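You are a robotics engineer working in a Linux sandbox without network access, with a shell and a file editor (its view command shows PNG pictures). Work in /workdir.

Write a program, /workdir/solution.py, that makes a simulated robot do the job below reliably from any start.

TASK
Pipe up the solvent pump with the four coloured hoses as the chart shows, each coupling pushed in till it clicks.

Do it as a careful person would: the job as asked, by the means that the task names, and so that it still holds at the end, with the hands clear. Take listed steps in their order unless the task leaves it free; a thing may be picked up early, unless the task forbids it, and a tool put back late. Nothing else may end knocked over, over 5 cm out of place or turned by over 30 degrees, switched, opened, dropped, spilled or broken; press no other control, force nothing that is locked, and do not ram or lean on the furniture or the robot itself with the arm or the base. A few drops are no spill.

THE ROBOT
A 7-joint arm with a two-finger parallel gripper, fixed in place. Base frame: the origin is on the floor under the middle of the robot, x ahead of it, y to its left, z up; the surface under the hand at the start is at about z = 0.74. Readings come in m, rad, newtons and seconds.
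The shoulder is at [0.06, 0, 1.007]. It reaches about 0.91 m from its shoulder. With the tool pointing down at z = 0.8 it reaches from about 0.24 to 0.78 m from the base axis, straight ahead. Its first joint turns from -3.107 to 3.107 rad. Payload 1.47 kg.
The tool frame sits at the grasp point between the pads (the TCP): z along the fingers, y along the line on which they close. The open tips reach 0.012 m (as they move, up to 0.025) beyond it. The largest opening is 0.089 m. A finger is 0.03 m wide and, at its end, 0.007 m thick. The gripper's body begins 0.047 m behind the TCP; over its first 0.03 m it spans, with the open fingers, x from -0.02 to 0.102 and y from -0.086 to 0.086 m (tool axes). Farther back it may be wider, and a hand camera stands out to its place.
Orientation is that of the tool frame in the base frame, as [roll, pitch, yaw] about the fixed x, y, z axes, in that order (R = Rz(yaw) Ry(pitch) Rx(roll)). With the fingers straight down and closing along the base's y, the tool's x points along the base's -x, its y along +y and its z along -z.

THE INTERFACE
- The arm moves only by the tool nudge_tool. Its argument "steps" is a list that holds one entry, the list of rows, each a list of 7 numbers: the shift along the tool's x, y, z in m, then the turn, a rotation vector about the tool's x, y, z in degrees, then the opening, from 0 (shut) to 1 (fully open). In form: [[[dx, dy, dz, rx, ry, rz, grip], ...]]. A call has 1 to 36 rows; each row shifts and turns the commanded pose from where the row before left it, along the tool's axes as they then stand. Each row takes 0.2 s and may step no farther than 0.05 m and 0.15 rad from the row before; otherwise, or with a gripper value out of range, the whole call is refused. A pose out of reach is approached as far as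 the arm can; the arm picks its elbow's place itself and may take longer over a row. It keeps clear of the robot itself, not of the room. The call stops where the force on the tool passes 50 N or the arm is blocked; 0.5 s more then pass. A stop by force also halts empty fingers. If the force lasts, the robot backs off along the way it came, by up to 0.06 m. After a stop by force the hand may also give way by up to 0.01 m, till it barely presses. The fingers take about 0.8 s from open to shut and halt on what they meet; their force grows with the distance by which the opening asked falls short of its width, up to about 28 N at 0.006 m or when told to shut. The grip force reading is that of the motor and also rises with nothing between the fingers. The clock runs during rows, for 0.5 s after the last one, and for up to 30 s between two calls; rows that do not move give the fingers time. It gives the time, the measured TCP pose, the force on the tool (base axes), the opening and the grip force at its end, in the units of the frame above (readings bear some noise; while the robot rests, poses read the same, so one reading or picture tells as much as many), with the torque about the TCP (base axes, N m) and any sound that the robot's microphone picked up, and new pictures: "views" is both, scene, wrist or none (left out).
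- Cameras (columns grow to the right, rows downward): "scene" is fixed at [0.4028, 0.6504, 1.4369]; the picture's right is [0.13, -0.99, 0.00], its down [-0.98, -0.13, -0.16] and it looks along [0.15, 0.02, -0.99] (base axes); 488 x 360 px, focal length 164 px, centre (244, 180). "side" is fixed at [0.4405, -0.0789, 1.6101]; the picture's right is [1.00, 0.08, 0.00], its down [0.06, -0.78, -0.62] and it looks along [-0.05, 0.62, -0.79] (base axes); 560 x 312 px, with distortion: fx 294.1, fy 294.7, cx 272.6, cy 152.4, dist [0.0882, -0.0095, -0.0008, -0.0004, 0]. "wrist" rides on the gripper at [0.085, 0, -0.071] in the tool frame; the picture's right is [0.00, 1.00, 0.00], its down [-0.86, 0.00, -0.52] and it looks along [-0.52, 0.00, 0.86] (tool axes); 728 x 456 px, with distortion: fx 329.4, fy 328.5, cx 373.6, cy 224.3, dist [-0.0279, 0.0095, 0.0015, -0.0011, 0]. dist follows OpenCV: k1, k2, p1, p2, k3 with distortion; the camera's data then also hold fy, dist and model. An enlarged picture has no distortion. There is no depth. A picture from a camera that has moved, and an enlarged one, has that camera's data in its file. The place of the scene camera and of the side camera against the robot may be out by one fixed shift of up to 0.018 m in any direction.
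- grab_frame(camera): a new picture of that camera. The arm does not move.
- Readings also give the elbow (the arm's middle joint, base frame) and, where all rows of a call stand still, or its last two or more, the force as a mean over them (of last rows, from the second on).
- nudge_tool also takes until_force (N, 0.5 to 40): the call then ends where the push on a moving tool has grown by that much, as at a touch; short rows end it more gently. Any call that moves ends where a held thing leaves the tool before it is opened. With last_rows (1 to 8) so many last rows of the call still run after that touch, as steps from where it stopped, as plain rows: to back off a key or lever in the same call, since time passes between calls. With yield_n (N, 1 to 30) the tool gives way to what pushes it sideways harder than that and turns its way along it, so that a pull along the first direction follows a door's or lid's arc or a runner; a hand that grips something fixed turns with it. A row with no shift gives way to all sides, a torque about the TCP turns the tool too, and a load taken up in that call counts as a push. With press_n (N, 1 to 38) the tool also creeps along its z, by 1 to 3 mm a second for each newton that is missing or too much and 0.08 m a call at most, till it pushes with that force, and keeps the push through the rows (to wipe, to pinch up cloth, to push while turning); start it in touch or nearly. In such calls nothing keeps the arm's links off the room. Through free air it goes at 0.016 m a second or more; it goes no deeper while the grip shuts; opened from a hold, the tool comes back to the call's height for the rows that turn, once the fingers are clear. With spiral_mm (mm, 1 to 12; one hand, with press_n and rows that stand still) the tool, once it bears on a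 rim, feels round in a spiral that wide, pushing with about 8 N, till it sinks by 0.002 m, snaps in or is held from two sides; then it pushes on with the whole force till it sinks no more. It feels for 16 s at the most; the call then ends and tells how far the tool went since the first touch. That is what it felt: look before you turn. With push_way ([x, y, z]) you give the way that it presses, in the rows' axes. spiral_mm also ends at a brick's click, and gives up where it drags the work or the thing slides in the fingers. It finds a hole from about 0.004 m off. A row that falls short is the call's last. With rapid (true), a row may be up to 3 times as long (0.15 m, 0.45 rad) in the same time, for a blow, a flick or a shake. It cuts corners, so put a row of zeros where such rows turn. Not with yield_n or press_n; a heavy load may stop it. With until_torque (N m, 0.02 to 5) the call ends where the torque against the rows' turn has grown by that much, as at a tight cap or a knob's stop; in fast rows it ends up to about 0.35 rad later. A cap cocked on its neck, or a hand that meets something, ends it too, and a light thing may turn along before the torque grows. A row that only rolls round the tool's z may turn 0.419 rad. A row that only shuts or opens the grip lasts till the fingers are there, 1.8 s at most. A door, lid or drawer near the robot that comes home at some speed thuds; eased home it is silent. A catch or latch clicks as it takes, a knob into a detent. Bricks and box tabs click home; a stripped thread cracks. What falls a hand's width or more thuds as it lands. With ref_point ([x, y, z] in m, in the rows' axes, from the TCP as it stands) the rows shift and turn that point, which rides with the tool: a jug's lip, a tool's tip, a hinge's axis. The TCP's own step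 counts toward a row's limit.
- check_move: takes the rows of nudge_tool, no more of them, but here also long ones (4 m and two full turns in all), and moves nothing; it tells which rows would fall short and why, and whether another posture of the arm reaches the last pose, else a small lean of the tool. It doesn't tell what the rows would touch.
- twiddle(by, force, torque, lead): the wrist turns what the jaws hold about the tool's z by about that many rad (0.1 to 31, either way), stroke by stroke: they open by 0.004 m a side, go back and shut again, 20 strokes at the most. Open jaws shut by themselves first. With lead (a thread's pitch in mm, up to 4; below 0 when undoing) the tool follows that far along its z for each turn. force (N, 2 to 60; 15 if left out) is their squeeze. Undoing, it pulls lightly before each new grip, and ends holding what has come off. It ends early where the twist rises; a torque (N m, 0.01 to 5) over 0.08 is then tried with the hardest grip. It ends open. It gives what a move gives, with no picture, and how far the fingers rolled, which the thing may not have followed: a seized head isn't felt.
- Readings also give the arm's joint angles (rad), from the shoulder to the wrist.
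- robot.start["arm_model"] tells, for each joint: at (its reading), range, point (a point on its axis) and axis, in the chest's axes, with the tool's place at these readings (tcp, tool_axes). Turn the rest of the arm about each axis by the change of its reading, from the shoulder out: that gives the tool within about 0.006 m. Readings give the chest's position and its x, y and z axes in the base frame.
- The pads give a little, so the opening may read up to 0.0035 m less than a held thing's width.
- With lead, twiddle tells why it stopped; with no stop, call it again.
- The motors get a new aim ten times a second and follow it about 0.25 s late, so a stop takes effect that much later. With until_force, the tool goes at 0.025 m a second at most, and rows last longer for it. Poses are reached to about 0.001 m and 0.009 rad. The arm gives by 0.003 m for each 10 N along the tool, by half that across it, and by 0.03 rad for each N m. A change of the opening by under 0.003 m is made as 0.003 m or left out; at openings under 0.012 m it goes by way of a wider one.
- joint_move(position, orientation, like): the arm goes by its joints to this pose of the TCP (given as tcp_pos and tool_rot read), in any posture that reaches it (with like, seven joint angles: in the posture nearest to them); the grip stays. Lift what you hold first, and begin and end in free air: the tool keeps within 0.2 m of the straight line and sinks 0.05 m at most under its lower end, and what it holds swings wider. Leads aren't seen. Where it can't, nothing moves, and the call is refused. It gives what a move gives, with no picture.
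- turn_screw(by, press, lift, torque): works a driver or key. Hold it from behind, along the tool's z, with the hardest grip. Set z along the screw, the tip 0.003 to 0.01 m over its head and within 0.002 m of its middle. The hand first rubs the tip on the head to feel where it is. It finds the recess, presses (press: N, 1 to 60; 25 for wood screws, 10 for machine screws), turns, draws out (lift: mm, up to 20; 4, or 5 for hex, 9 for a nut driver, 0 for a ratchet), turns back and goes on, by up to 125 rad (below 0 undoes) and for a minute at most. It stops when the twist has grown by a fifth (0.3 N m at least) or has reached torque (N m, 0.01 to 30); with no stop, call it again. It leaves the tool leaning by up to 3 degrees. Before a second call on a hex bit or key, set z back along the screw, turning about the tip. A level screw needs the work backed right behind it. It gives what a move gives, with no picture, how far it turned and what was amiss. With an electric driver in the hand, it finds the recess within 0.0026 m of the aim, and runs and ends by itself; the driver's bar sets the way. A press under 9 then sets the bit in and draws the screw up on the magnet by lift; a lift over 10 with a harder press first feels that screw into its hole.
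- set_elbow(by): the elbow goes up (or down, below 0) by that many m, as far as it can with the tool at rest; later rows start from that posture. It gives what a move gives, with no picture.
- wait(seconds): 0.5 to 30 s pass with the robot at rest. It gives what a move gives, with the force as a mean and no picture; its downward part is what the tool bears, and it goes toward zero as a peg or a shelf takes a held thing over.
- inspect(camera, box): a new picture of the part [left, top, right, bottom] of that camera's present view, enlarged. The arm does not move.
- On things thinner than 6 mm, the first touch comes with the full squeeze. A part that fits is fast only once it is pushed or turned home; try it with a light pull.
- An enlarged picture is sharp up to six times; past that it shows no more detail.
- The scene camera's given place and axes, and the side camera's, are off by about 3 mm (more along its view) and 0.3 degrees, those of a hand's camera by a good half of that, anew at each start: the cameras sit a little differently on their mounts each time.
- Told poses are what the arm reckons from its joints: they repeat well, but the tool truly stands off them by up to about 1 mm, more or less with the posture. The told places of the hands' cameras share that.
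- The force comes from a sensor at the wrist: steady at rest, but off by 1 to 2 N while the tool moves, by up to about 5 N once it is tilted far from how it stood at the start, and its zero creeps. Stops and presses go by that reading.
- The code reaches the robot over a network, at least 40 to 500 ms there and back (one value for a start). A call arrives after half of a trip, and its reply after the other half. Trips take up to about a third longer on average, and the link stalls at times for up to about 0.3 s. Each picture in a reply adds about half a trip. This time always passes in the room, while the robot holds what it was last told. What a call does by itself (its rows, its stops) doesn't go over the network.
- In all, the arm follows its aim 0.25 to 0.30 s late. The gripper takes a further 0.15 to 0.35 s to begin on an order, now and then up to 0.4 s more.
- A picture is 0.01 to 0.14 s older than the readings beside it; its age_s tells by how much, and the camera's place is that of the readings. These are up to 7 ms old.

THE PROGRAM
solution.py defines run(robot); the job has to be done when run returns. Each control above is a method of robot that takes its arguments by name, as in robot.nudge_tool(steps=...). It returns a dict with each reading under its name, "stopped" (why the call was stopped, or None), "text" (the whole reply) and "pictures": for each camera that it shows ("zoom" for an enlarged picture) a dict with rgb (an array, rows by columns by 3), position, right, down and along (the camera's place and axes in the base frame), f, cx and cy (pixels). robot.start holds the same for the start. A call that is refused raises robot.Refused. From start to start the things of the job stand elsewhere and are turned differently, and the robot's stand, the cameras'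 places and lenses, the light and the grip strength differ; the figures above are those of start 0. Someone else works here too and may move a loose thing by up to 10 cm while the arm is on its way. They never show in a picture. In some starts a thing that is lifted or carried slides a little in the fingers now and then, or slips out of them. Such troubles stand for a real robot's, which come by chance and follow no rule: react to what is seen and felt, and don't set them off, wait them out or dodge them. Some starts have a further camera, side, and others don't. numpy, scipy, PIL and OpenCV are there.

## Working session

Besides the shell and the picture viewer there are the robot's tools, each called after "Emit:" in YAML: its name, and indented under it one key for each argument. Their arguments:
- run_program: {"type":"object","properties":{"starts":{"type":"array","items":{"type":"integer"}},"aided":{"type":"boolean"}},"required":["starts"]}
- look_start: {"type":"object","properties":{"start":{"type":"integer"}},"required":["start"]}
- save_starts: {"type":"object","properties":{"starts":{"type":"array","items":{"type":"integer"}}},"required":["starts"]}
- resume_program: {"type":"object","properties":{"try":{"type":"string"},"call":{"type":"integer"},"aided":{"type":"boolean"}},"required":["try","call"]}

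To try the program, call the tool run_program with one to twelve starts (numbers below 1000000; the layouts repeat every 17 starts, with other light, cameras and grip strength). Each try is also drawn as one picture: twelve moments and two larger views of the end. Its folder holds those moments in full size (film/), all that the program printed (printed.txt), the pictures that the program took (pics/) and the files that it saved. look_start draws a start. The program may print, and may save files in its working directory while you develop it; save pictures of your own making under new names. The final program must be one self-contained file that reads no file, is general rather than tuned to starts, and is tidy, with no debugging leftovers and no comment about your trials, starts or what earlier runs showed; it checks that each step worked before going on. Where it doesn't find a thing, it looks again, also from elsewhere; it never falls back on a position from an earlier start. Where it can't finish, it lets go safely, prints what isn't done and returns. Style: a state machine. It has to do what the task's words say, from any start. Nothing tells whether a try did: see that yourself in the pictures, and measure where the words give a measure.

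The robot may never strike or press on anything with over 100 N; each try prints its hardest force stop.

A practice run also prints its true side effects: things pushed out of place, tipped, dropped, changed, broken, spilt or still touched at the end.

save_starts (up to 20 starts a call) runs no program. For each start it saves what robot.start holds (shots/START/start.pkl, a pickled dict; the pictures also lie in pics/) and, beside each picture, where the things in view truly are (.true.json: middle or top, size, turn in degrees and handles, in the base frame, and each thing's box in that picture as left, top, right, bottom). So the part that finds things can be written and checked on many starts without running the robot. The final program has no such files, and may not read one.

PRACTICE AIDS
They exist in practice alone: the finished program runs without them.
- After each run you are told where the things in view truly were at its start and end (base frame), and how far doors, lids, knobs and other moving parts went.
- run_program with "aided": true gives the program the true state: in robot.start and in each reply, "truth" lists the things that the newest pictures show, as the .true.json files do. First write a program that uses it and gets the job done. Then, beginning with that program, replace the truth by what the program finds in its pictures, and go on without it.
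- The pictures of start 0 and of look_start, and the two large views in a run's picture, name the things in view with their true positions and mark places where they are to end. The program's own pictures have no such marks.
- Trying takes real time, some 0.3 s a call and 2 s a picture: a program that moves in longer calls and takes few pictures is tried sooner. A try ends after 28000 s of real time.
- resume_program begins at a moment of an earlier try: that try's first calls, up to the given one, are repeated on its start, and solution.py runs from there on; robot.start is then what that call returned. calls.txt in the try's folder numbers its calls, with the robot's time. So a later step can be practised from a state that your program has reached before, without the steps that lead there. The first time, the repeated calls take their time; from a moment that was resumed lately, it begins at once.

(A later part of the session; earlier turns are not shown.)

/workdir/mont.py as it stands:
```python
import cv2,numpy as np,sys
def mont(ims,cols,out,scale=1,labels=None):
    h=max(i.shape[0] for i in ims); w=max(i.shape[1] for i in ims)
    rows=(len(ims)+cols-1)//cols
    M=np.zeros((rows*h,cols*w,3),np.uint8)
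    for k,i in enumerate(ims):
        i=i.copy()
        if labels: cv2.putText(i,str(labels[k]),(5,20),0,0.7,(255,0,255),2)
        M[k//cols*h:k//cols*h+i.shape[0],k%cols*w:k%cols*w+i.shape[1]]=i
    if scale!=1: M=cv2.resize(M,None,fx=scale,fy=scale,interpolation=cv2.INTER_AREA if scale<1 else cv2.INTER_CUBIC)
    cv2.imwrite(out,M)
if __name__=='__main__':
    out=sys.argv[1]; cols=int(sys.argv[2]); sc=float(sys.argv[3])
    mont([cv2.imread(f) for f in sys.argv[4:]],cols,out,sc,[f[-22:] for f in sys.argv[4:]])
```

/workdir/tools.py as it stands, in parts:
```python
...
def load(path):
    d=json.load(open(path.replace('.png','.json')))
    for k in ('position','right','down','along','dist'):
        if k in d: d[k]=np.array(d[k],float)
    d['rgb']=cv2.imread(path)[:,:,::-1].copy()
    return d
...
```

View /workdir/v/a.png

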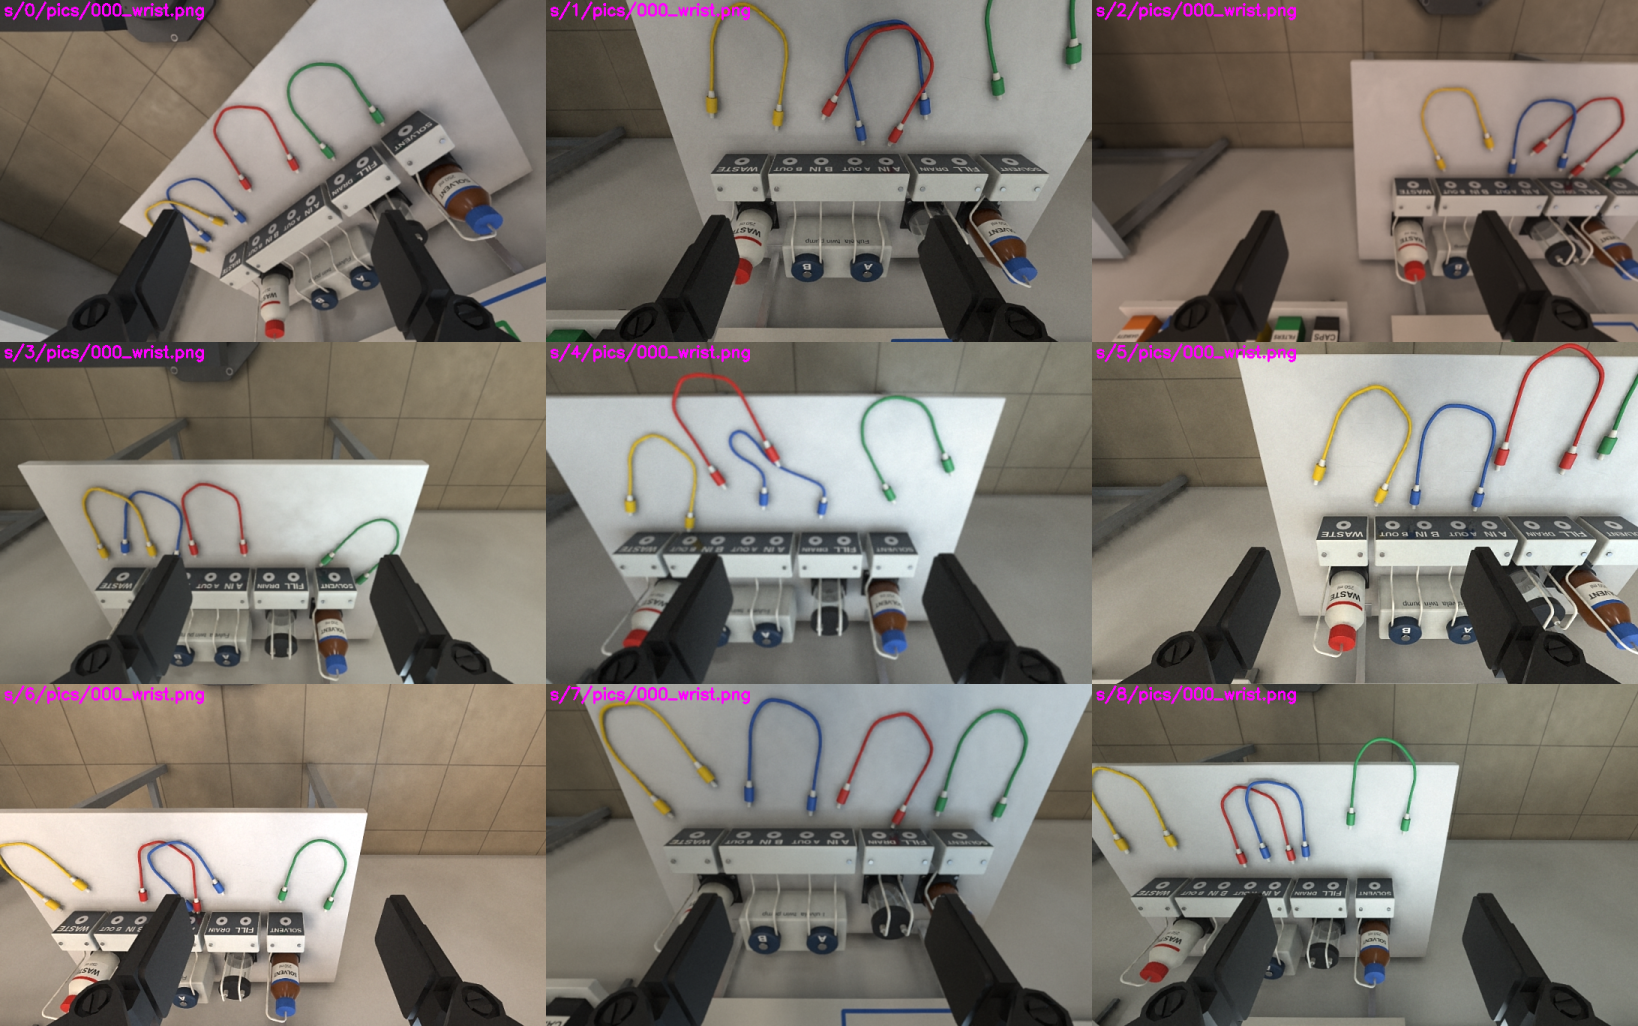

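View /workdir/v/b.png

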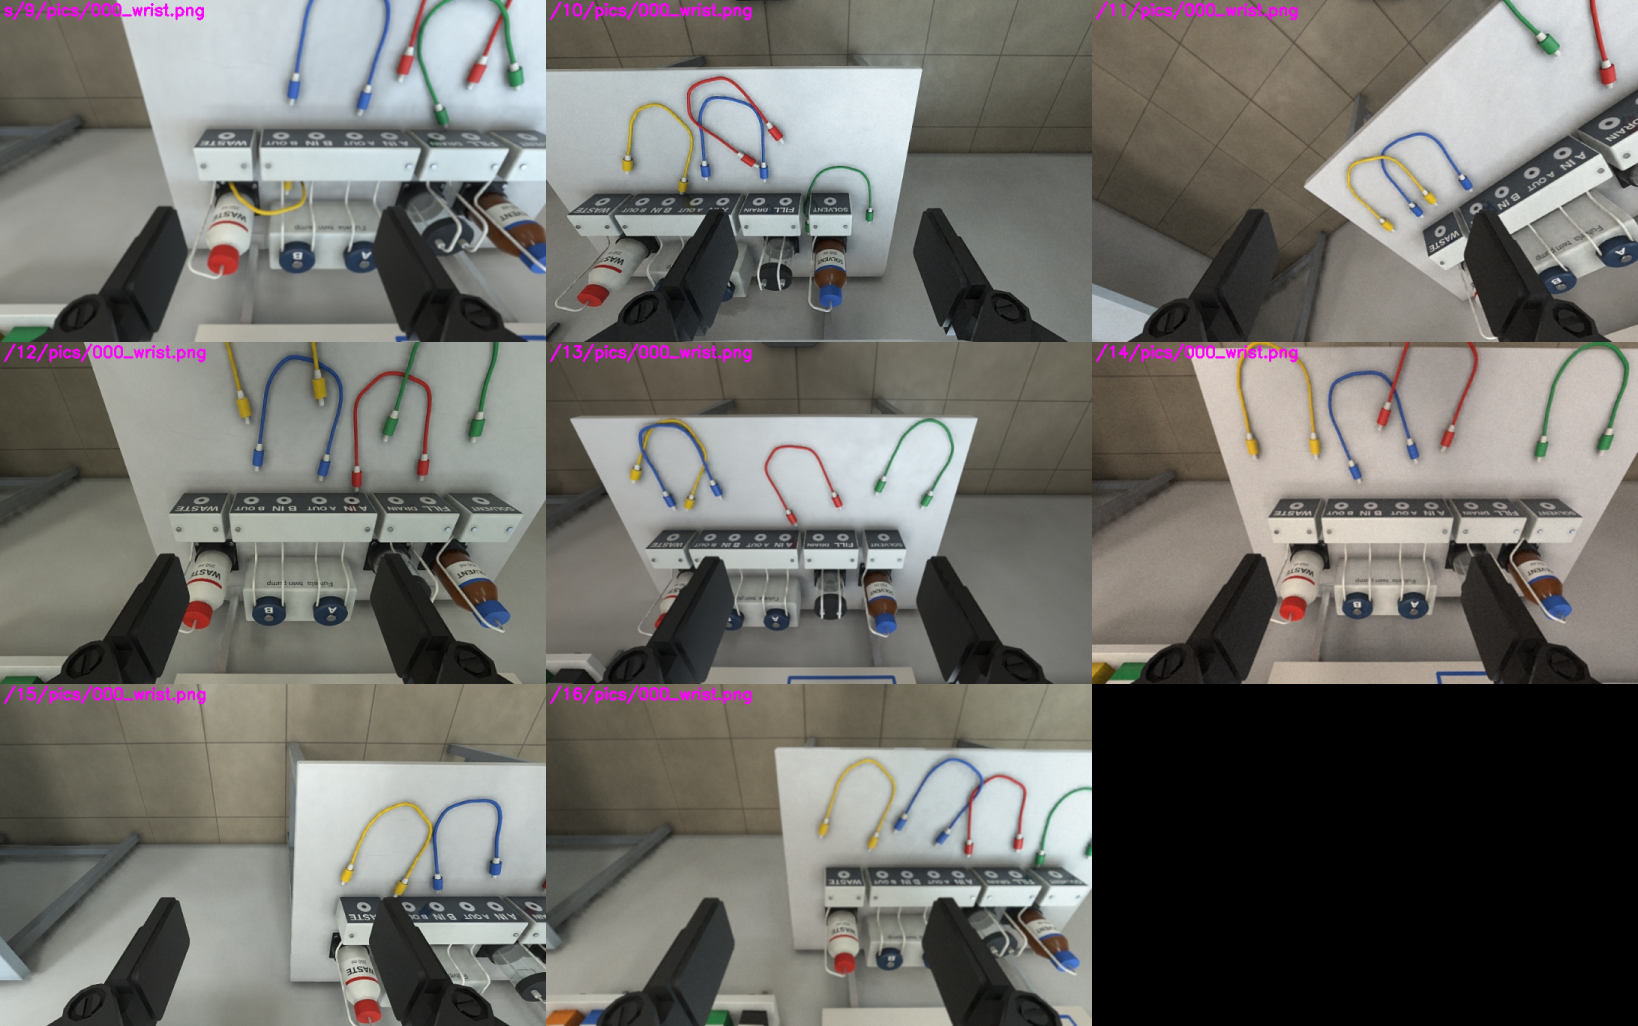

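View /workdir/v/c.png

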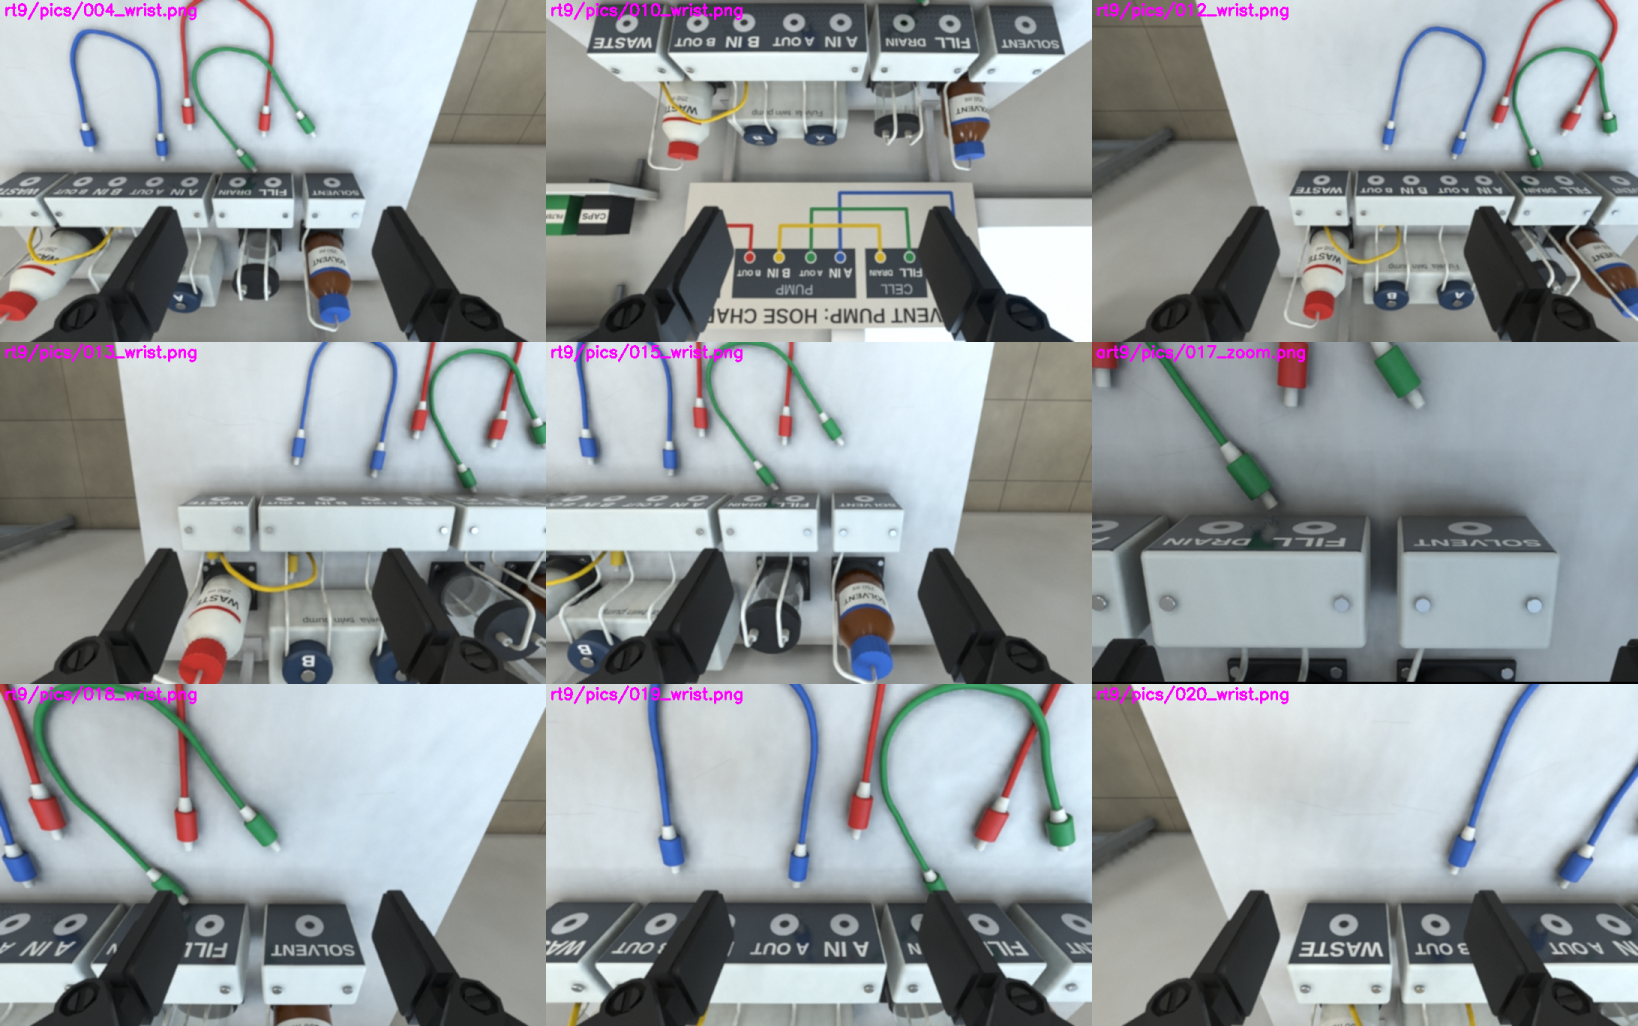

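```bash
cd /workdir && for r in 003 004 005 006; do echo "=== $r"; grep -c . runs/${r}_start1/printed.txt; grep -n "spiral\|press_n" runs/${r}_start1/solution.py | head -5; done; sed -n '/^def run/,$p' runs/006_start1/solution.py; cut -c1-220 runs/006_start1/printed.txt | head -90; ls runs/006_start1/pics
```

```text
=== 003
22
=== 004
43
=== 005
22
=== 006
45
def run(robot):
    a=Arm(robot)
    c=np.array([0.432,0.028,0.7475]); h=np.radians(-12); d=np.array([np.cos(h),np.sin(h),0])
    R=tool_R(h)
    g=c-d*0.006
    r=a.go(g+[0,0,0.06],R,g=0.4)
    r=a.go(g+[0,0,0.0185],R,hold=2);brief('low',r,a)
    r=a.go(a.p,g=0);brief('shut',r,a)
    dz=r['tcp_pos'][2]-0.7475
    r=a.go(a.p+[0,0,0.03]);brief('lift',r,a)
    port=np.array([0.500,0.097,0.770])
    p=port+[-0.034,0,dz+.0012]
    r=a.go(p,tool_R(0),hold=2)
    r=a.go(p+[0.009,0,0],step=0.001,hold=3);brief('seat',r,a)
    tilt=0
    for i in range(22):
        F=np.array(r['mean force'])
        tilt-=0.7*r['tool_rot'][1]
        r=a.go(a.p+[0.0015,np.clip(F[1]*0.0002,-.001,.001),0.0004+np.clip(F[2]*0.0002,-.001,.001)],tool_R(0,tilt),hold=3);brief(f'push {tilt:.3f}',r,a)
        if r['wrist_force'][0]<-38 or 'click' in r['text']: break
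    robot.inspect(camera='wrist',box=[290,240,470,360])
    for i in range(16):
        F=np.array(r['mean force'])
        tilt-=0.7*r['tool_rot'][1]
        r=a.go(a.p+[-0.002,np.clip(F[1]*0.0002,-.001,.001),-0.0005+np.clip(F[2]*0.0002,-.001,.001)],tool_R(0,tilt),hold=3);brief(f'pull {tilt:.3f}',r,a)
        if r['wrist_force'][0]>5: break
    r=a.go(a.p+[0.002,0,0],hold=3);brief('relax',r,a)
    r=a.go(a.p,g=0.35,hold=2,views='wrist');brief('open',r,a)
    r=a.go(a.p+[-0.0,0,0.08],views='wrist');brief('up',r,a)
    robot.inspect(camera='scene',box=[300,220,360,270])
    r=a.go([0.40,0.1,0.95],g=1,views='both');brief('up',r,a)
    print([t for t in r['truth'] if 'yellow' in t['name']])
low [0.4261 0.0292 0.766 ] | tcp_pos: [0.4262, 0.0295, 0.7656] | tool_rot: [-3.14, 0.0, 2.932] | mean force: [0.36, -0.34, -0.48] | wrist_torque: [-0.01, -0.01, 0.01]
shut [0.4261 0.0292 0.766 ] | tcp_pos: [0.4261, 0.0294, 0.7656] | tool_rot: [-3.14, 0.002, 2.932] | mean force: [0.02, -0.02, 0.11] | wrist_torque: [0.0, 0.0, 0.01]
lift [0.4261 0.0292 0.796 ] | tcp_pos: [0.4258, 0.0288, 0.7957] | tool_rot: [-3.138, 0.0, 2.932] | wrist_torque: [0.03, -0.06, 0.01]
seat [0.475  0.097  0.7893] | tcp_pos: [0.4729, 0.0971, 0.7884] | tool_rot: [-3.136, -0.005, -3.14] | mean force: [-2.39, 0.79, -0.85] | wrist_torque: [-0.03, 0.1, 0.02]
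push 0.003 [0.4765 0.0972 0.7895] | tcp_pos: [0.4739, 0.097, 0.7881] | tool_rot: [-3.138, -0.001, -3.14] | mean force: [-4.44, 0.1, -0.36] | wrist_torque: [-0.03, 0.09, 0.01]
push 0.004 [0.478  0.0972 0.7899] | tcp_pos: [0.4751, 0.0969, 0.7883] | tool_rot: [-3.138, -0.003, -3.14] | mean force: [-6.47, -0.27, 1.02] | wrist_torque: [-0.06, 0.08, -0.01]
push 0.006 [0.4795 0.0971 0.7905] | tcp_pos: [0.4762, 0.0967, 0.7886] | tool_rot: [-3.138, -0.007, -3.14] | mean force: [-5.57, 0.0, -1.74] | wrist_torque: [-0.01, 0.13, 0.0]
push 0.011 [0.481  0.0971 0.7905] | tcp_pos: [0.4764, 0.0967, 0.7884] | tool_rot: [3.141, -0.002, -3.14] | mean force: [-7.06, -0.46, -0.72] | wrist_torque: [-0.01, 0.13, 0.0]
push 0.013 [0.4825 0.097  0.7908] | tcp_pos: [0.4773, 0.0968, 0.7884] | tool_rot: [3.141, -0.004, -3.14] | mean force: [-10.55, -0.74, 1.46] | wrist_torque: [0.01, 0.16, 0.0]
push 0.015 [0.484  0.0969 0.7915] | tcp_pos: [0.4774, 0.0968, 0.7883] | tool_rot: [-3.136, -0.002, -3.138] | mean force: [-10.63, -0.39, -1.1] | wrist_torque: [0.04, 0.18, 0.01]
push 0.017 [0.4855 0.0968 0.7916] | tcp_pos: [0.4779, 0.097, 0.7883] | tool_rot: [-3.136, -0.003, -3.136] | mean force: [-13.99, -0.65, 0.67] | wrist_torque: [0.03, 0.27, 0.0]
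push 0.019 [0.487  0.0967 0.7922] | tcp_pos: [0.4782, 0.097, 0.7883] | tool_rot: [-3.141, -0.003, 3.141] | mean force: [-15.31, -0.57, -0.99] | wrist_torque: [0.01, 0.28, 0.01]
push 0.021 [0.4885 0.0966 0.7924] | tcp_pos: [0.4824, 0.097, 0.7881] | tool_rot: [3.142, 0.002, -3.14] | mean force: [-12.44, 0.54, -2.76] | wrist_torque: [0.11, 0.18, -0.02] | heard: snap
push 0.020 [0.49   0.0967 0.7922] | tcp_pos: [0.4824, 0.097, 0.7882] | tool_rot: [-3.14, 0.002, -3.14] | mean force: [-11.98, 0.11, -2.61] | wrist_torque: [0.06, 0.19, -0.02]
push 0.018 [0.4915 0.0967 0.7921] | tcp_pos: [0.4824, 0.097, 0.7882] | tool_rot: [-3.138, -0.002, -3.14] | mean force: [-15.94, -1.36, -0.29] | wrist_torque: [0.03, 0.19, -0.04]
push 0.020 [0.493  0.0964 0.7924] | tcp_pos: [0.4825, 0.097, 0.7882] | tool_rot: [-3.138, -0.004, -3.14] | mean force: [-19.0, -1.02, 1.2] | wrist_torque: [0.06, 0.17, -0.04]
push 0.022 [0.4945 0.0962 0.7931] | tcp_pos: [0.4825, 0.097, 0.7883] | tool_rot: [-3.138, -0.005, -3.138] | mean force: [-21.73, -0.54, 2.46] | wrist_torque: [0.04, 0.18, -0.04]
push 0.026 [0.496  0.0961 0.794 ] | tcp_pos: [0.4826, 0.097, 0.7883] | tool_rot: [-3.138, -0.009, -3.138] | mean force: [-25.03, -1.71, 2.16] | wrist_torque: [0.05, 0.18, -0.05]
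push 0.032 [0.4975 0.0958 0.7948] | tcp_pos: [0.4825, 0.0971, 0.7882] | tool_rot: [-3.137, -0.004, -3.14] | mean force: [-25.91, -0.47, 0.57] | wrist_torque: [0.02, 0.33, -0.03]
push 0.035 [0.499  0.0957 0.7953] | tcp_pos: [0.4826, 0.097, 0.7883] | tool_rot: [-3.136, -0.007, -3.138] | mean force: [-27.44, 0.36, -0.79] | wrist_torque: [0.02, 0.35, -0.03]
push 0.040 [0.5005 0.0957 0.7956] | tcp_pos: [0.4825, 0.097, 0.7882] | tool_rot: [-3.14, -0.002, -3.138] | mean force: [-31.23, -0.78, 1.5] | wrist_torque: [-0.02, 0.41, -0.05]
push 0.041 [0.502  0.0956 0.7963] | tcp_pos: [0.4826, 0.097, 0.7882] | tool_rot: [-3.14, -0.005, -3.136] | mean force: [-32.8, 0.01, 0.16] | wrist_torque: [-0.02, 0.44, -0.05]
push 0.045 [0.5035 0.0956 0.7967] | tcp_pos: [0.4829, 0.097, 0.7882] | tool_rot: [-3.138, -0.009, -3.139] | mean force: [-36.39, -1.34, 2.06] | wrist_torque: [-0.03, 0.53, -0.06]
push 0.051 [0.505  0.0953 0.7975] | tcp_pos: [0.4828, 0.0971, 0.7881] | tool_rot: [-3.136, -0.002, -3.138] | mean force: [-36.11, -0.62, 1.6] | wrist_torque: [0.04, 0.64, -0.06]
push 0.052 [0.5065 0.0952 0.7982] | tcp_pos: [0.4828, 0.0971, 0.7881] | tool_rot: [-3.136, -0.004, -3.138] | mean force: [-35.67, -1.07, 1.05] | wrist_torque: [-0.04, 0.63, -0.06]
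push 0.055 [0.508  0.095  0.7988] | tcp_pos: [0.4829, 0.0971, 0.7881] | tool_rot: [-3.134, -0.005, -3.136] | mean force: [-36.83, -0.68, 2.85] | wrist_torque: [0.01, 0.59, -0.07]
pull 0.059 [0.506  0.0948 0.7989] | tcp_pos: [0.4828, 0.0971, 0.788] | tool_rot: [-3.134, 0.0, -3.136] | mean force: [-35.6, 0.23, 0.88] | wrist_torque: [0.01, 0.66, -0.07]
pull 0.059 [0.504  0.0949 0.7986] | tcp_pos: [0.4828, 0.0971, 0.788] | tool_rot: [-3.134, 0.0, -3.136] | mean force: [-33.46, 0.66, -2.51] | wrist_torque: [0.02, 0.75, -0.04]
pull 0.059 [0.502  0.095  0.7976] | tcp_pos: [0.4827, 0.0971, 0.7879] | tool_rot: [-3.135, 0.005, -3.136] | mean force: [-30.69, 0.65, -2.67] | wrist_torque: [0.0, 0.69, -0.04]
pull 0.055 [0.5    0.0952 0.7966] | tcp_pos: [0.4827, 0.097, 0.7878] | tool_rot: [-3.137, 0.008, -3.137] | mean force: [-27.85, 1.7, -2.44] | wrist_torque: [0.04, 0.69, -0.01]
pull 0.050 [0.498  0.0955 0.7956] | tcp_pos: [0.4826, 0.0969, 0.7878] | tool_rot: [-3.14, 0.011, -3.136] | mean force: [-24.63, 1.59, -2.02] | wrist_torque: [0.05, 0.6, 0.01]
pull 0.042 [0.496  0.0958 0.7947] | tcp_pos: [0.4827, 0.0969, 0.7878] | tool_rot: [-3.141, 0.009, -3.138] | mean force: [-21.41, 1.43, -1.92] | wrist_torque: [0.03, 0.5, 0.01]
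pull 0.036 [0.494  0.0961 0.7938] | tcp_pos: [0.4828, 0.097, 0.788] | tool_rot: [-3.14, 0.003, -3.141] | mean force: [-18.73, 1.07, -2.3] | wrist_torque: [0.04, 0.44, 0.03]
pull 0.034 [0.492  0.0963 0.7928] | tcp_pos: [0.4827, 0.097, 0.7879] | tool_rot: [-3.14, 0.005, -3.138] | mean force: [-15.28, 0.9, -2.54] | wrist_torque: [0.01, 0.36, 0.0]
pull 0.030 [0.49   0.0965 0.7918] | tcp_pos: [0.4826, 0.097, 0.7878] | tool_rot: [-3.14, 0.009, -3.14] | mean force: [-12.04, 0.72, -2.6] | wrist_torque: [0.0, 0.36, 0.0]
pull 0.024 [0.488  0.0966 0.7908] | tcp_pos: [0.4826, 0.0969, 0.7878] | tool_rot: [3.14, 0.01, -3.138] | mean force: [-9.05, 0.56, -2.23] | wrist_torque: [-0.02, 0.23, 0.0]
pull 0.017 [0.486  0.0968 0.7898] | tcp_pos: [0.4826, 0.0971, 0.7879] | tool_rot: [-3.141, 0.008, 3.138] | mean force: [-5.54, 0.75, -2.04] | wrist_torque: [-0.02, 0.13, 0.04]
pull 0.011 [0.484  0.0969 0.7889] | tcp_pos: [0.4827, 0.097, 0.788] | tool_rot: [3.14, 0.005, 3.14] | mean force: [-2.81, 1.44, -1.58] | wrist_torque: [-0.02, 0.04, 0.04]
pull 0.008 [0.482  0.0972 0.7881] | tcp_pos: [0.4826, 0.097, 0.7878] | tool_rot: [3.14, 0.01, 3.14] | mean force: [1.3, 1.51, -1.62] | wrist_torque: [0.0, -0.01, 0.05]
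pull 0.001 [0.48   0.0975 0.7873] | tcp_pos: [0.4826, 0.097, 0.7879] | tool_rot: [3.141, 0.008, 3.14] | mean force: [4.98, 1.09, -0.86] | wrist_torque: [-0.01, -0.08, 0.05]
relax [0.482  0.0975 0.7873] | tcp_pos: [0.4826, 0.097, 0.7879] | tool_rot: [-3.141, 0.005, 3.14] | mean force: [1.72, 1.04, 2.15] | wrist_torque: [0.0, -0.14, 0.04]
open [0.482  0.0975 0.7873] | tcp_pos: [0.4818, 0.0967, 0.787] | tool_rot: [-3.138, -0.002, 3.14] | mean force: [0.57, 0.34, 0.53] | wrist_torque: [-0.03, 0.02, 0.0]
up [0.482  0.0975 0.8673] | tcp_pos: [0.4813, 0.0972, 0.8664] | tool_rot: [3.141, 0.007, 3.14] | wrist_torque: [-0.08, -0.05, 0.0]
up [0.4  0.1  0.95] | tcp_pos: [0.3999, 0.0989, 0.9494] | tool_rot: [-3.141, 0.004, 3.142] | wrist_torque: [-0.03, 0.08, 0.01]
[{'name': 'yellow hose', 'centre': [0.373, 0.045, 0.75], 'corners': [[0.374, 0.1, 0.754], [0.328, 0.015, 0.742], [0.397, -0.058, 0.747], [0.468, 0.097, 0.77]], 'top_z': 0.77}, {'name': 'yellow coupling', 'centre': [0.488
000_scene.json
000_scene.png
000_side.json
000_side.png
000_wrist.json
000_wrist.png
038_zoom.json
038_zoom.png
059_wrist.json
059_wrist.png
060_wrist.json
060_wrist.png
062_zoom.json
062_zoom.png
063_scene.json
063_scene.png
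063_wrist.json
063_wrist.png
```

```bash
cd /workdir && ls runs/00[345]_start1/pics | grep png | tr '\n' ' '; python3 mont.py v/a.png 3 0.75 $(ls runs/00[3456]_start1/pics/*zoom.png | head -12)
```

```text
000_scene.png 000_side.png 000_wrist.png 001_wrist.png 002_wrist.png 003_zoom.png 007_wrist.png 008_zoom.png 009_wrist.png 010_zoom.png 012_wrist.png 013_zoom.png 014_zoom.png 015_wrist.png 019_wrist.png 023_wrist.png 026_wrist.png 030_zoom.png 031_wrist.png 033_wrist.png 034_scene.png 034_wrist.png 035_zoom.png 000_scene.png 000_side.png 000_wrist.png 006_zoom.png 007_wrist.png 008_zoom.png 039_zoom.png 057_wrist.png 058_wrist.png 060_scene.png 060_wrist.png 061_zoom.png 000_scene.png 000_side.png 000_wrist.png 
```

View /workdir/v/a.png

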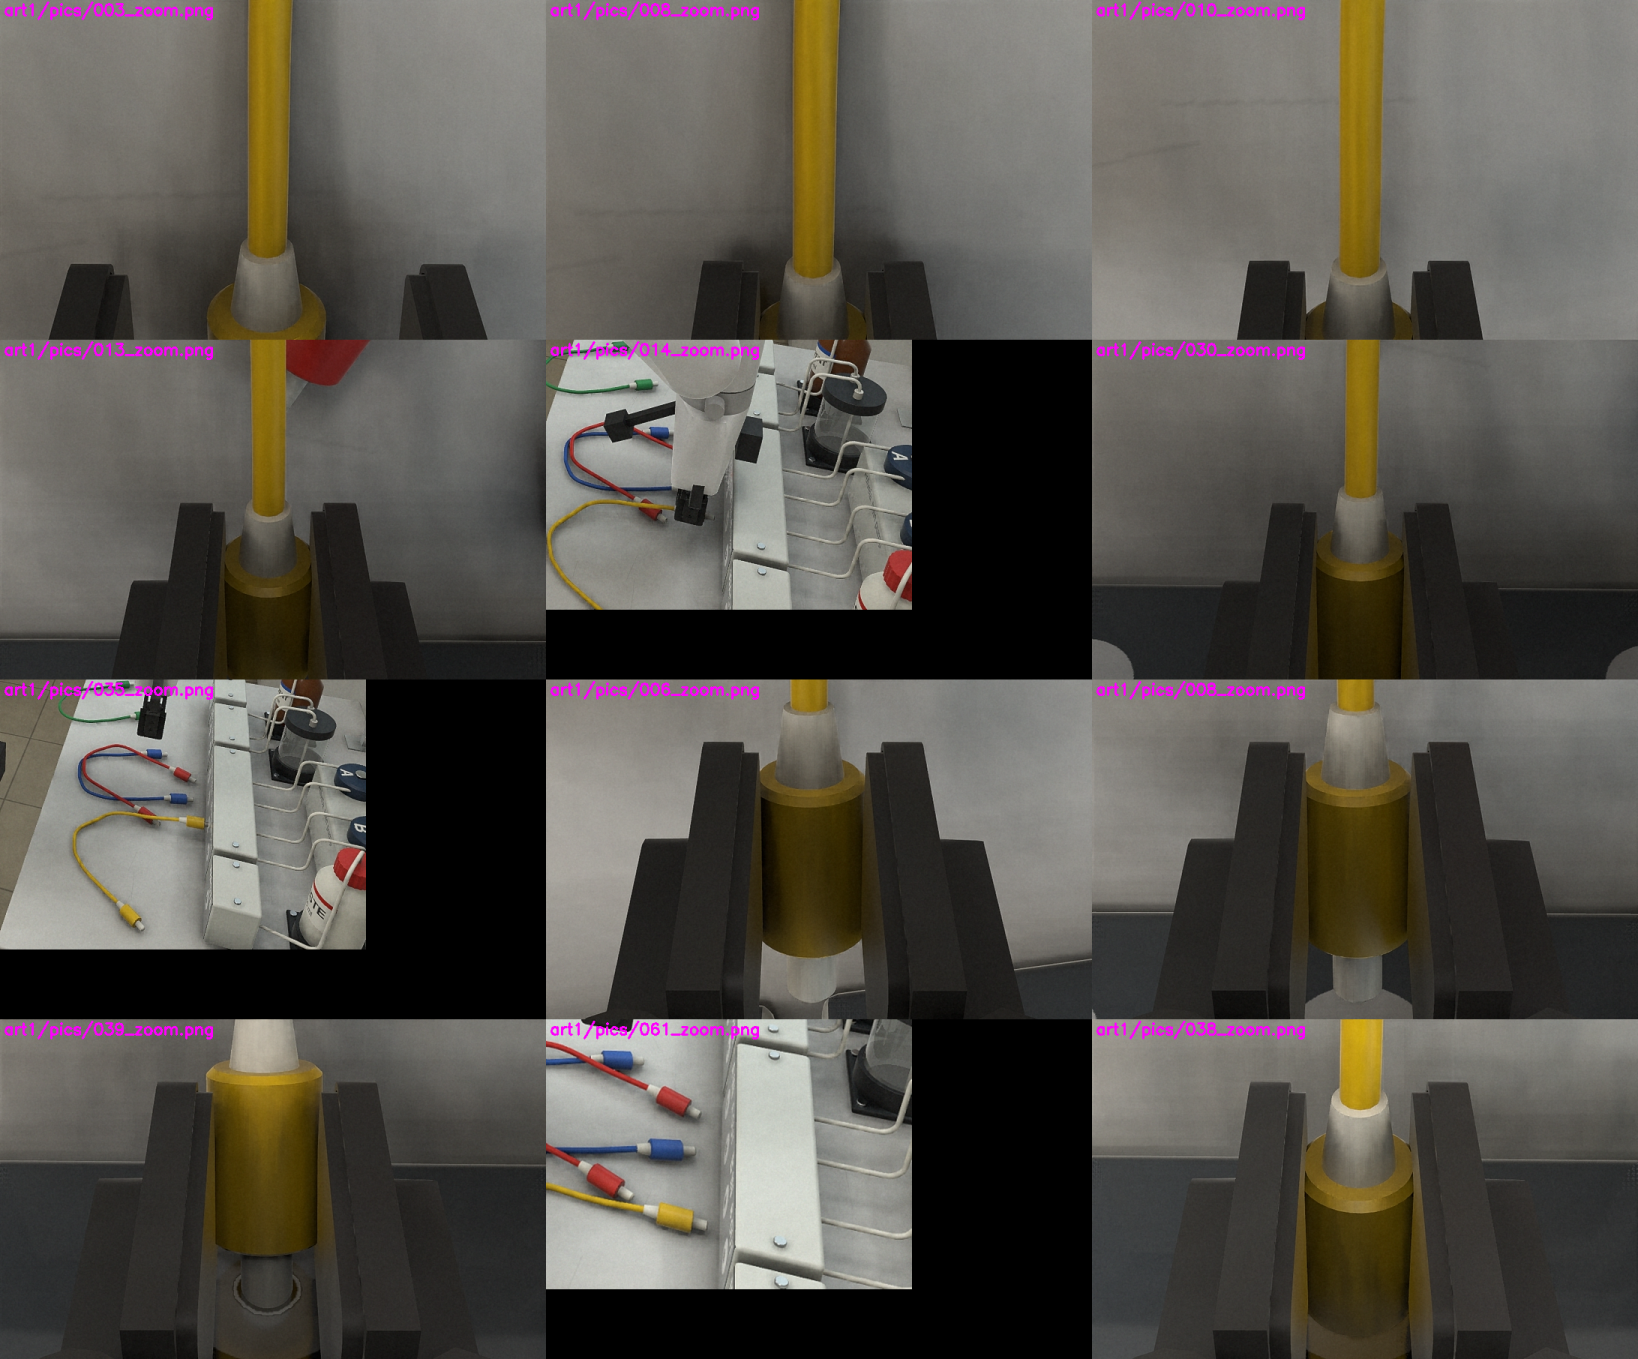

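```bash
cd /workdir && cat > t3.py <<'E'
from tools import *
from mont import mont
import pickle
from scipy.spatial.transform import Rotation
ims=[]
for s in (2,4,6,10,13,16,25,30):
    p=load(f'shots/{s}/pics/000_wrist.png'); st=pickle.load(open(f'shots/{s}/start.pkl','rb'))
    R=Rotation.from_euler('xyz',st['tool_rot']).as_matrix()
    print(s,(R.T@(p['position']-st['tcp_pos'])).round(4),(R.T@p['along']).round(3),st['opening'])
    im=p['rgb'][:,:,::-1]
    a=np.hstack([im[260:380,170:280],im[260:380,470:580]])
    a=(255*(a/255.)**0.6).astype(np.uint8)
    ims.append(cv2.resize(a,None,fx=3.5,fy=3.5,interpolation=cv2.INTER_CUBIC))
mont(ims[:6],2,'v/a.png')
print({k:(v if k!='rgb' else v.shape) for k,v in st['pictures']['wrist'].items()}); print(st.keys())
E
python3 t3.py; cat runs/006_start1/pics/038_zoom.json; grep -n "inspect" runs/00[34]_start1/solution.py | head
```

```text
2 [ 0.0855  0.0001 -0.07  ] [-0.517 -0.     0.856] 0.0888
4 [ 0.0847 -0.0001 -0.0696] [-0.516 -0.     0.857] 0.0888
6 [ 0.0854  0.0004 -0.0699] [-0.517  0.     0.856] 0.0888
10 [ 0.0849 -0.0004 -0.07  ] [-0.518 -0.     0.856] 0.0889
13 [ 0.0844 -0.     -0.0697] [-0.519 -0.001  0.855] 0.0888
16 [ 0.0851  0.0008 -0.0697] [-0.518 -0.001  0.855] 0.0888
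25 [ 0.085   0.0006 -0.0699] [-0.516 -0.     0.857] 0.0887
30 [ 0.0845  0.0003 -0.0698] [-0.516  0.     0.856] 0.0888
{'position': array([0.2813, 0.1396, 1.1376]), 'right': array([-1.8e-03,  1.0e+00,  6.0e-04]), 'down': array([0.8564, 0.0013, 0.5164]), 'along': array([ 0.5164,  0.0015, -0.8564]), 'f': 329.4, 'cx': 373.6, 'cy': 224.3, 'fy': 328.5, 'dist': array([-0.0279,  0.0095,  0.0015, -0.0011,  0.    ]), 'model': 'radial', 'age_s': 0.132, 'rgb': (456, 728, 3)}
dict_keys(['stopped', 'text', 'time', 'tcp_pos', 'tool_rot', 'wrist_force', 'wrist_torque', 'opening', 'finger_force', 'joint angles', 'elbow', 'chest position', 'chest axes', 'pictures', 'arm_model'])
{"position": [0.3985, 0.0967, 0.8582], "right": [-0.0047, 1.0, -0.0057], "down": [0.8583, 0.007, 0.5132], "along": [0.5132, -0.0024, -0.8583], "f": 1233.5, "cx": 339.2, "cy": -58.9, "age_s": 0.045}runs/003_start1/solution.py:37:    robot.inspect(camera='wrist',box=[290,170,470,290])
runs/003_start1/solution.py:42:    robot.inspect(camera='wrist',box=[290,170,470,290])
runs/003_start1/solution.py:45:    robot.inspect(camera='wrist',box=[290,170,470,290])
runs/003_start1/solution.py:48:    robot.inspect(camera='wrist',box=[290,190,470,340])
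runs/003_start1/solution.py:49:    robot.inspect(camera='scene',box=[280,200,380,280])
runs/003_start1/solution.py:53:    robot.inspect(camera='wrist',box=[290,190,470,340])
runs/003_start1/solution.py:57:    robot.inspect(camera='scene',box=[260,200,380,300])
runs/004_start1/solution.py:40:    robot.inspect(camera='wrist',box=[290,240,470,360])
runs/004_start1/solution.py:43:    robot.inspect(camera='wrist',box=[290,240,470,360])
runs/004_start1/solution.py:48:    robot.inspect(camera='wrist',box=[290,240,470,360])
```

View /workdir/v/a.png

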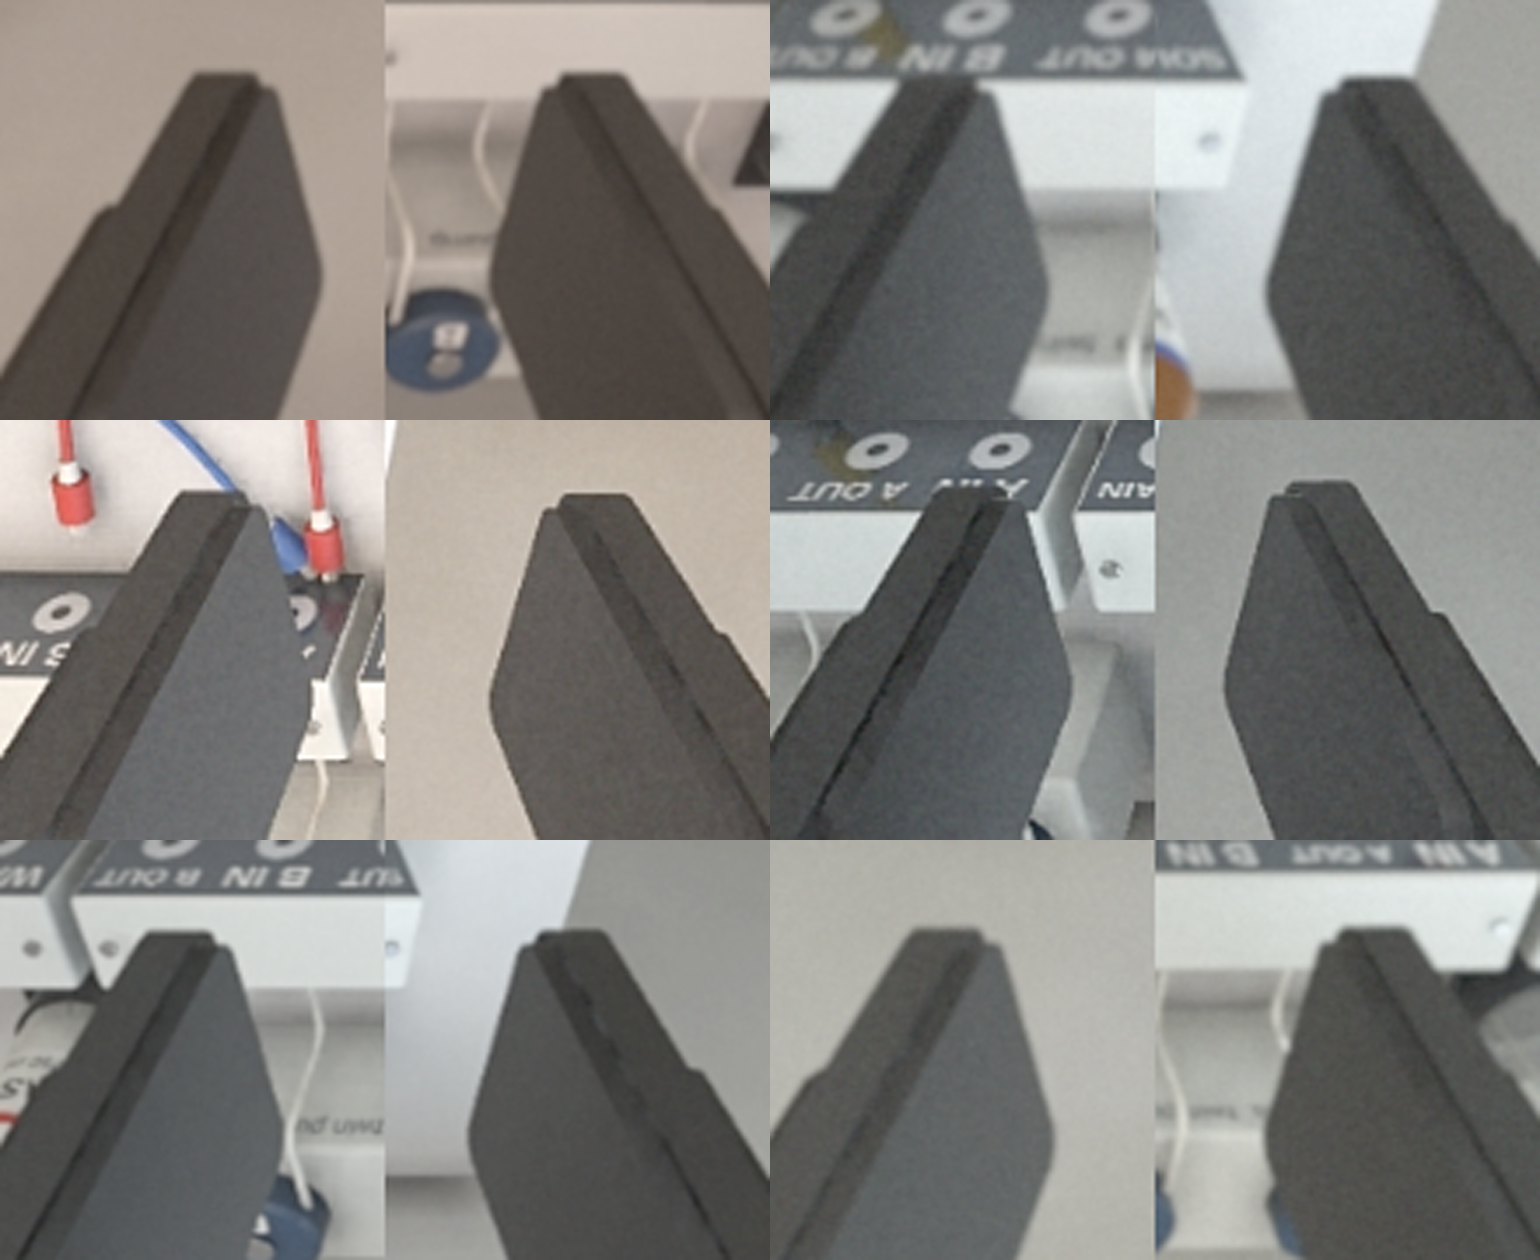

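```bash
cd /workdir && cat > t3.py <<'E'
from tools import *
import pickle
from scipy.spatial.transform import Rotation
for s in (9,10,2,3):
    O,yaw,log=pickle.load(open(f'runs/009_start{s}/log.pkl','rb'))
    for p,t,pos,R in log:
        print(s,(R.T@(p['position']-pos)*1000).round(2),(R.T@p['along']).round(4),(R.T@p['right']).round(4))
E
python3 t3.py
```

```text
9 [ 85.     0.56 -69.6 ] [-0.5179  0.0014  0.8554] [ 8.0e-04  1.0e+00 -1.1e-03]
9 [ 85.47   0.45 -70.1 ] [-0.5178  0.002   0.8555] [ 3.e-04  1.e+00 -2.e-03]
9 [ 84.65   0.53 -69.82] [-5.181e-01 -6.000e-04  8.554e-01] [-1.e-04  1.e+00  6.e-04]
9 [ 84.54   0.65 -69.94] [-5.170e-01  4.000e-04  8.559e-01] [-1.e-04  1.e+00 -7.e-04]
9 [ 84.43   0.13 -69.75] [-0.5188  0.002   0.8548] [ 0.0015  1.     -0.0014]
9 [ 84.96   0.62 -69.67] [-5.181e-01 -3.000e-04  8.553e-01] [2.e-04 1.e+00 5.e-04]
9 [ 84.76   0.54 -69.77] [-5.178e-01  8.000e-04  8.555e-01] [ 1.5e-03  1.0e+00 -1.0e-04]
9 [ 84.66   0.81 -69.97] [-5.177e-01  8.000e-04  8.555e-01] [ 1.e-04  1.e+00 -7.e-04]
10 [ 84.8   -0.45 -70.  ] [-0.5171 -0.0012  0.856 ] [-1.6e-03  1.0e+00  4.0e-04]
10 [ 85.4   -0.71 -70.18] [-0.5168 -0.0014  0.8561] [-8.0e-04  1.0e+00  1.1e-03]
10 [ 85.24  -0.64 -69.93] [-5.176e-01 -8.000e-04  8.556e-01] [-4.e-04  1.e+00  7.e-04]
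10 [ 85.    -0.45 -69.88] [-0.518  -0.0009  0.8553] [-5.e-04  1.e+00  8.e-04]
10 [ 84.61  -0.55 -69.97] [-5.180e-01 -2.000e-04  8.554e-01] [-1.5e-03  1.0e+00 -7.0e-04]
10 [ 84.9   -0.91 -69.86] [-5.17e-01  2.00e-04  8.56e-01] [ 4.e-04  1.e+00 -0.e+00]
10 [ 85.08  -0.35 -69.66] [-5.183e-01 -3.000e-04  8.551e-01] [-5.e-04  1.e+00  1.e-04]
10 [ 85.04  -0.31 -69.73] [-0.5177 -0.0013  0.8556] [-0.001  1.     0.001]
2 [ 85.67   0.62 -69.97] [-5.178e-01 -6.000e-04  8.554e-01] [4.e-04 1.e+00 1.e-03]
2 [ 85.89   0.69 -70.4 ] [-0.5178 -0.0014  0.8555] [-9.0e-04  1.0e+00  1.1e-03]
2 [ 85.34   0.26 -69.93] [-5.173e-01  2.000e-04  8.558e-01] [6.e-04 1.e+00 1.e-04]
2 [ 85.42   0.24 -69.83] [-5.177e-01 -1.000e-04  8.557e-01] [6.e-04 1.e+00 6.e-04]
2 [ 8.537e+01  5.000e-02 -6.986e+01] [-0.5175  0.001   0.8557] [-5.0e-04  1.0e+00 -1.5e-03]
2 [ 85.44   0.46 -69.83] [-5.17e-01  5.00e-04  8.56e-01] [ 1.e-04  1.e+00 -5.e-04]
2 [ 85.58   0.09 -69.86] [-0.518   0.0011  0.8554] [ 6.e-04  1.e+00 -9.e-04]
2 [ 85.41   0.32 -69.94] [-5.161e-01 -4.000e-04  8.565e-01] [-1.e-04  1.e+00  4.e-04]
3 [ 85.    -0.22 -70.2 ] [-0.5165  0.0014  0.8563] [ 5.0e-04  1.0e+00 -1.4e-03]
3 [ 85.81  -0.42 -70.53] [-5.169e-01 -1.000e-04  8.561e-01] [-1.2e-03  1.0e+00 -5.0e-04]
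3 [ 85.24  -0.45 -69.93] [-5.171e-01  8.000e-04  8.560e-01] [ 3.e-04  1.e+00 -7.e-04]
3 [ 85.37  -0.24 -69.89] [-0.5164  0.0014  0.8565] [ 2.0e-04  1.0e+00 -1.6e-03]
3 [ 85.31  -0.16 -69.93] [-5.172e-01  7.000e-04  8.559e-01] [ 2.e-04  1.e+00 -6.e-04]
3 [ 85.48  -0.59 -69.76] [-0.5177  0.001   0.8555] [-5.0e-04  1.0e+00 -1.5e-03]
3 [ 85.41  -0.25 -70.44] [-5.158e-01  3.000e-04  8.568e-01] [-4.e-04  1.e+00 -6.e-04]
3 [ 8.535e+01 -4.000e-02 -6.977e+01] [-0.5167  0.0013  0.8561] [ 1.e-03  1.e+00 -9.e-04]
```

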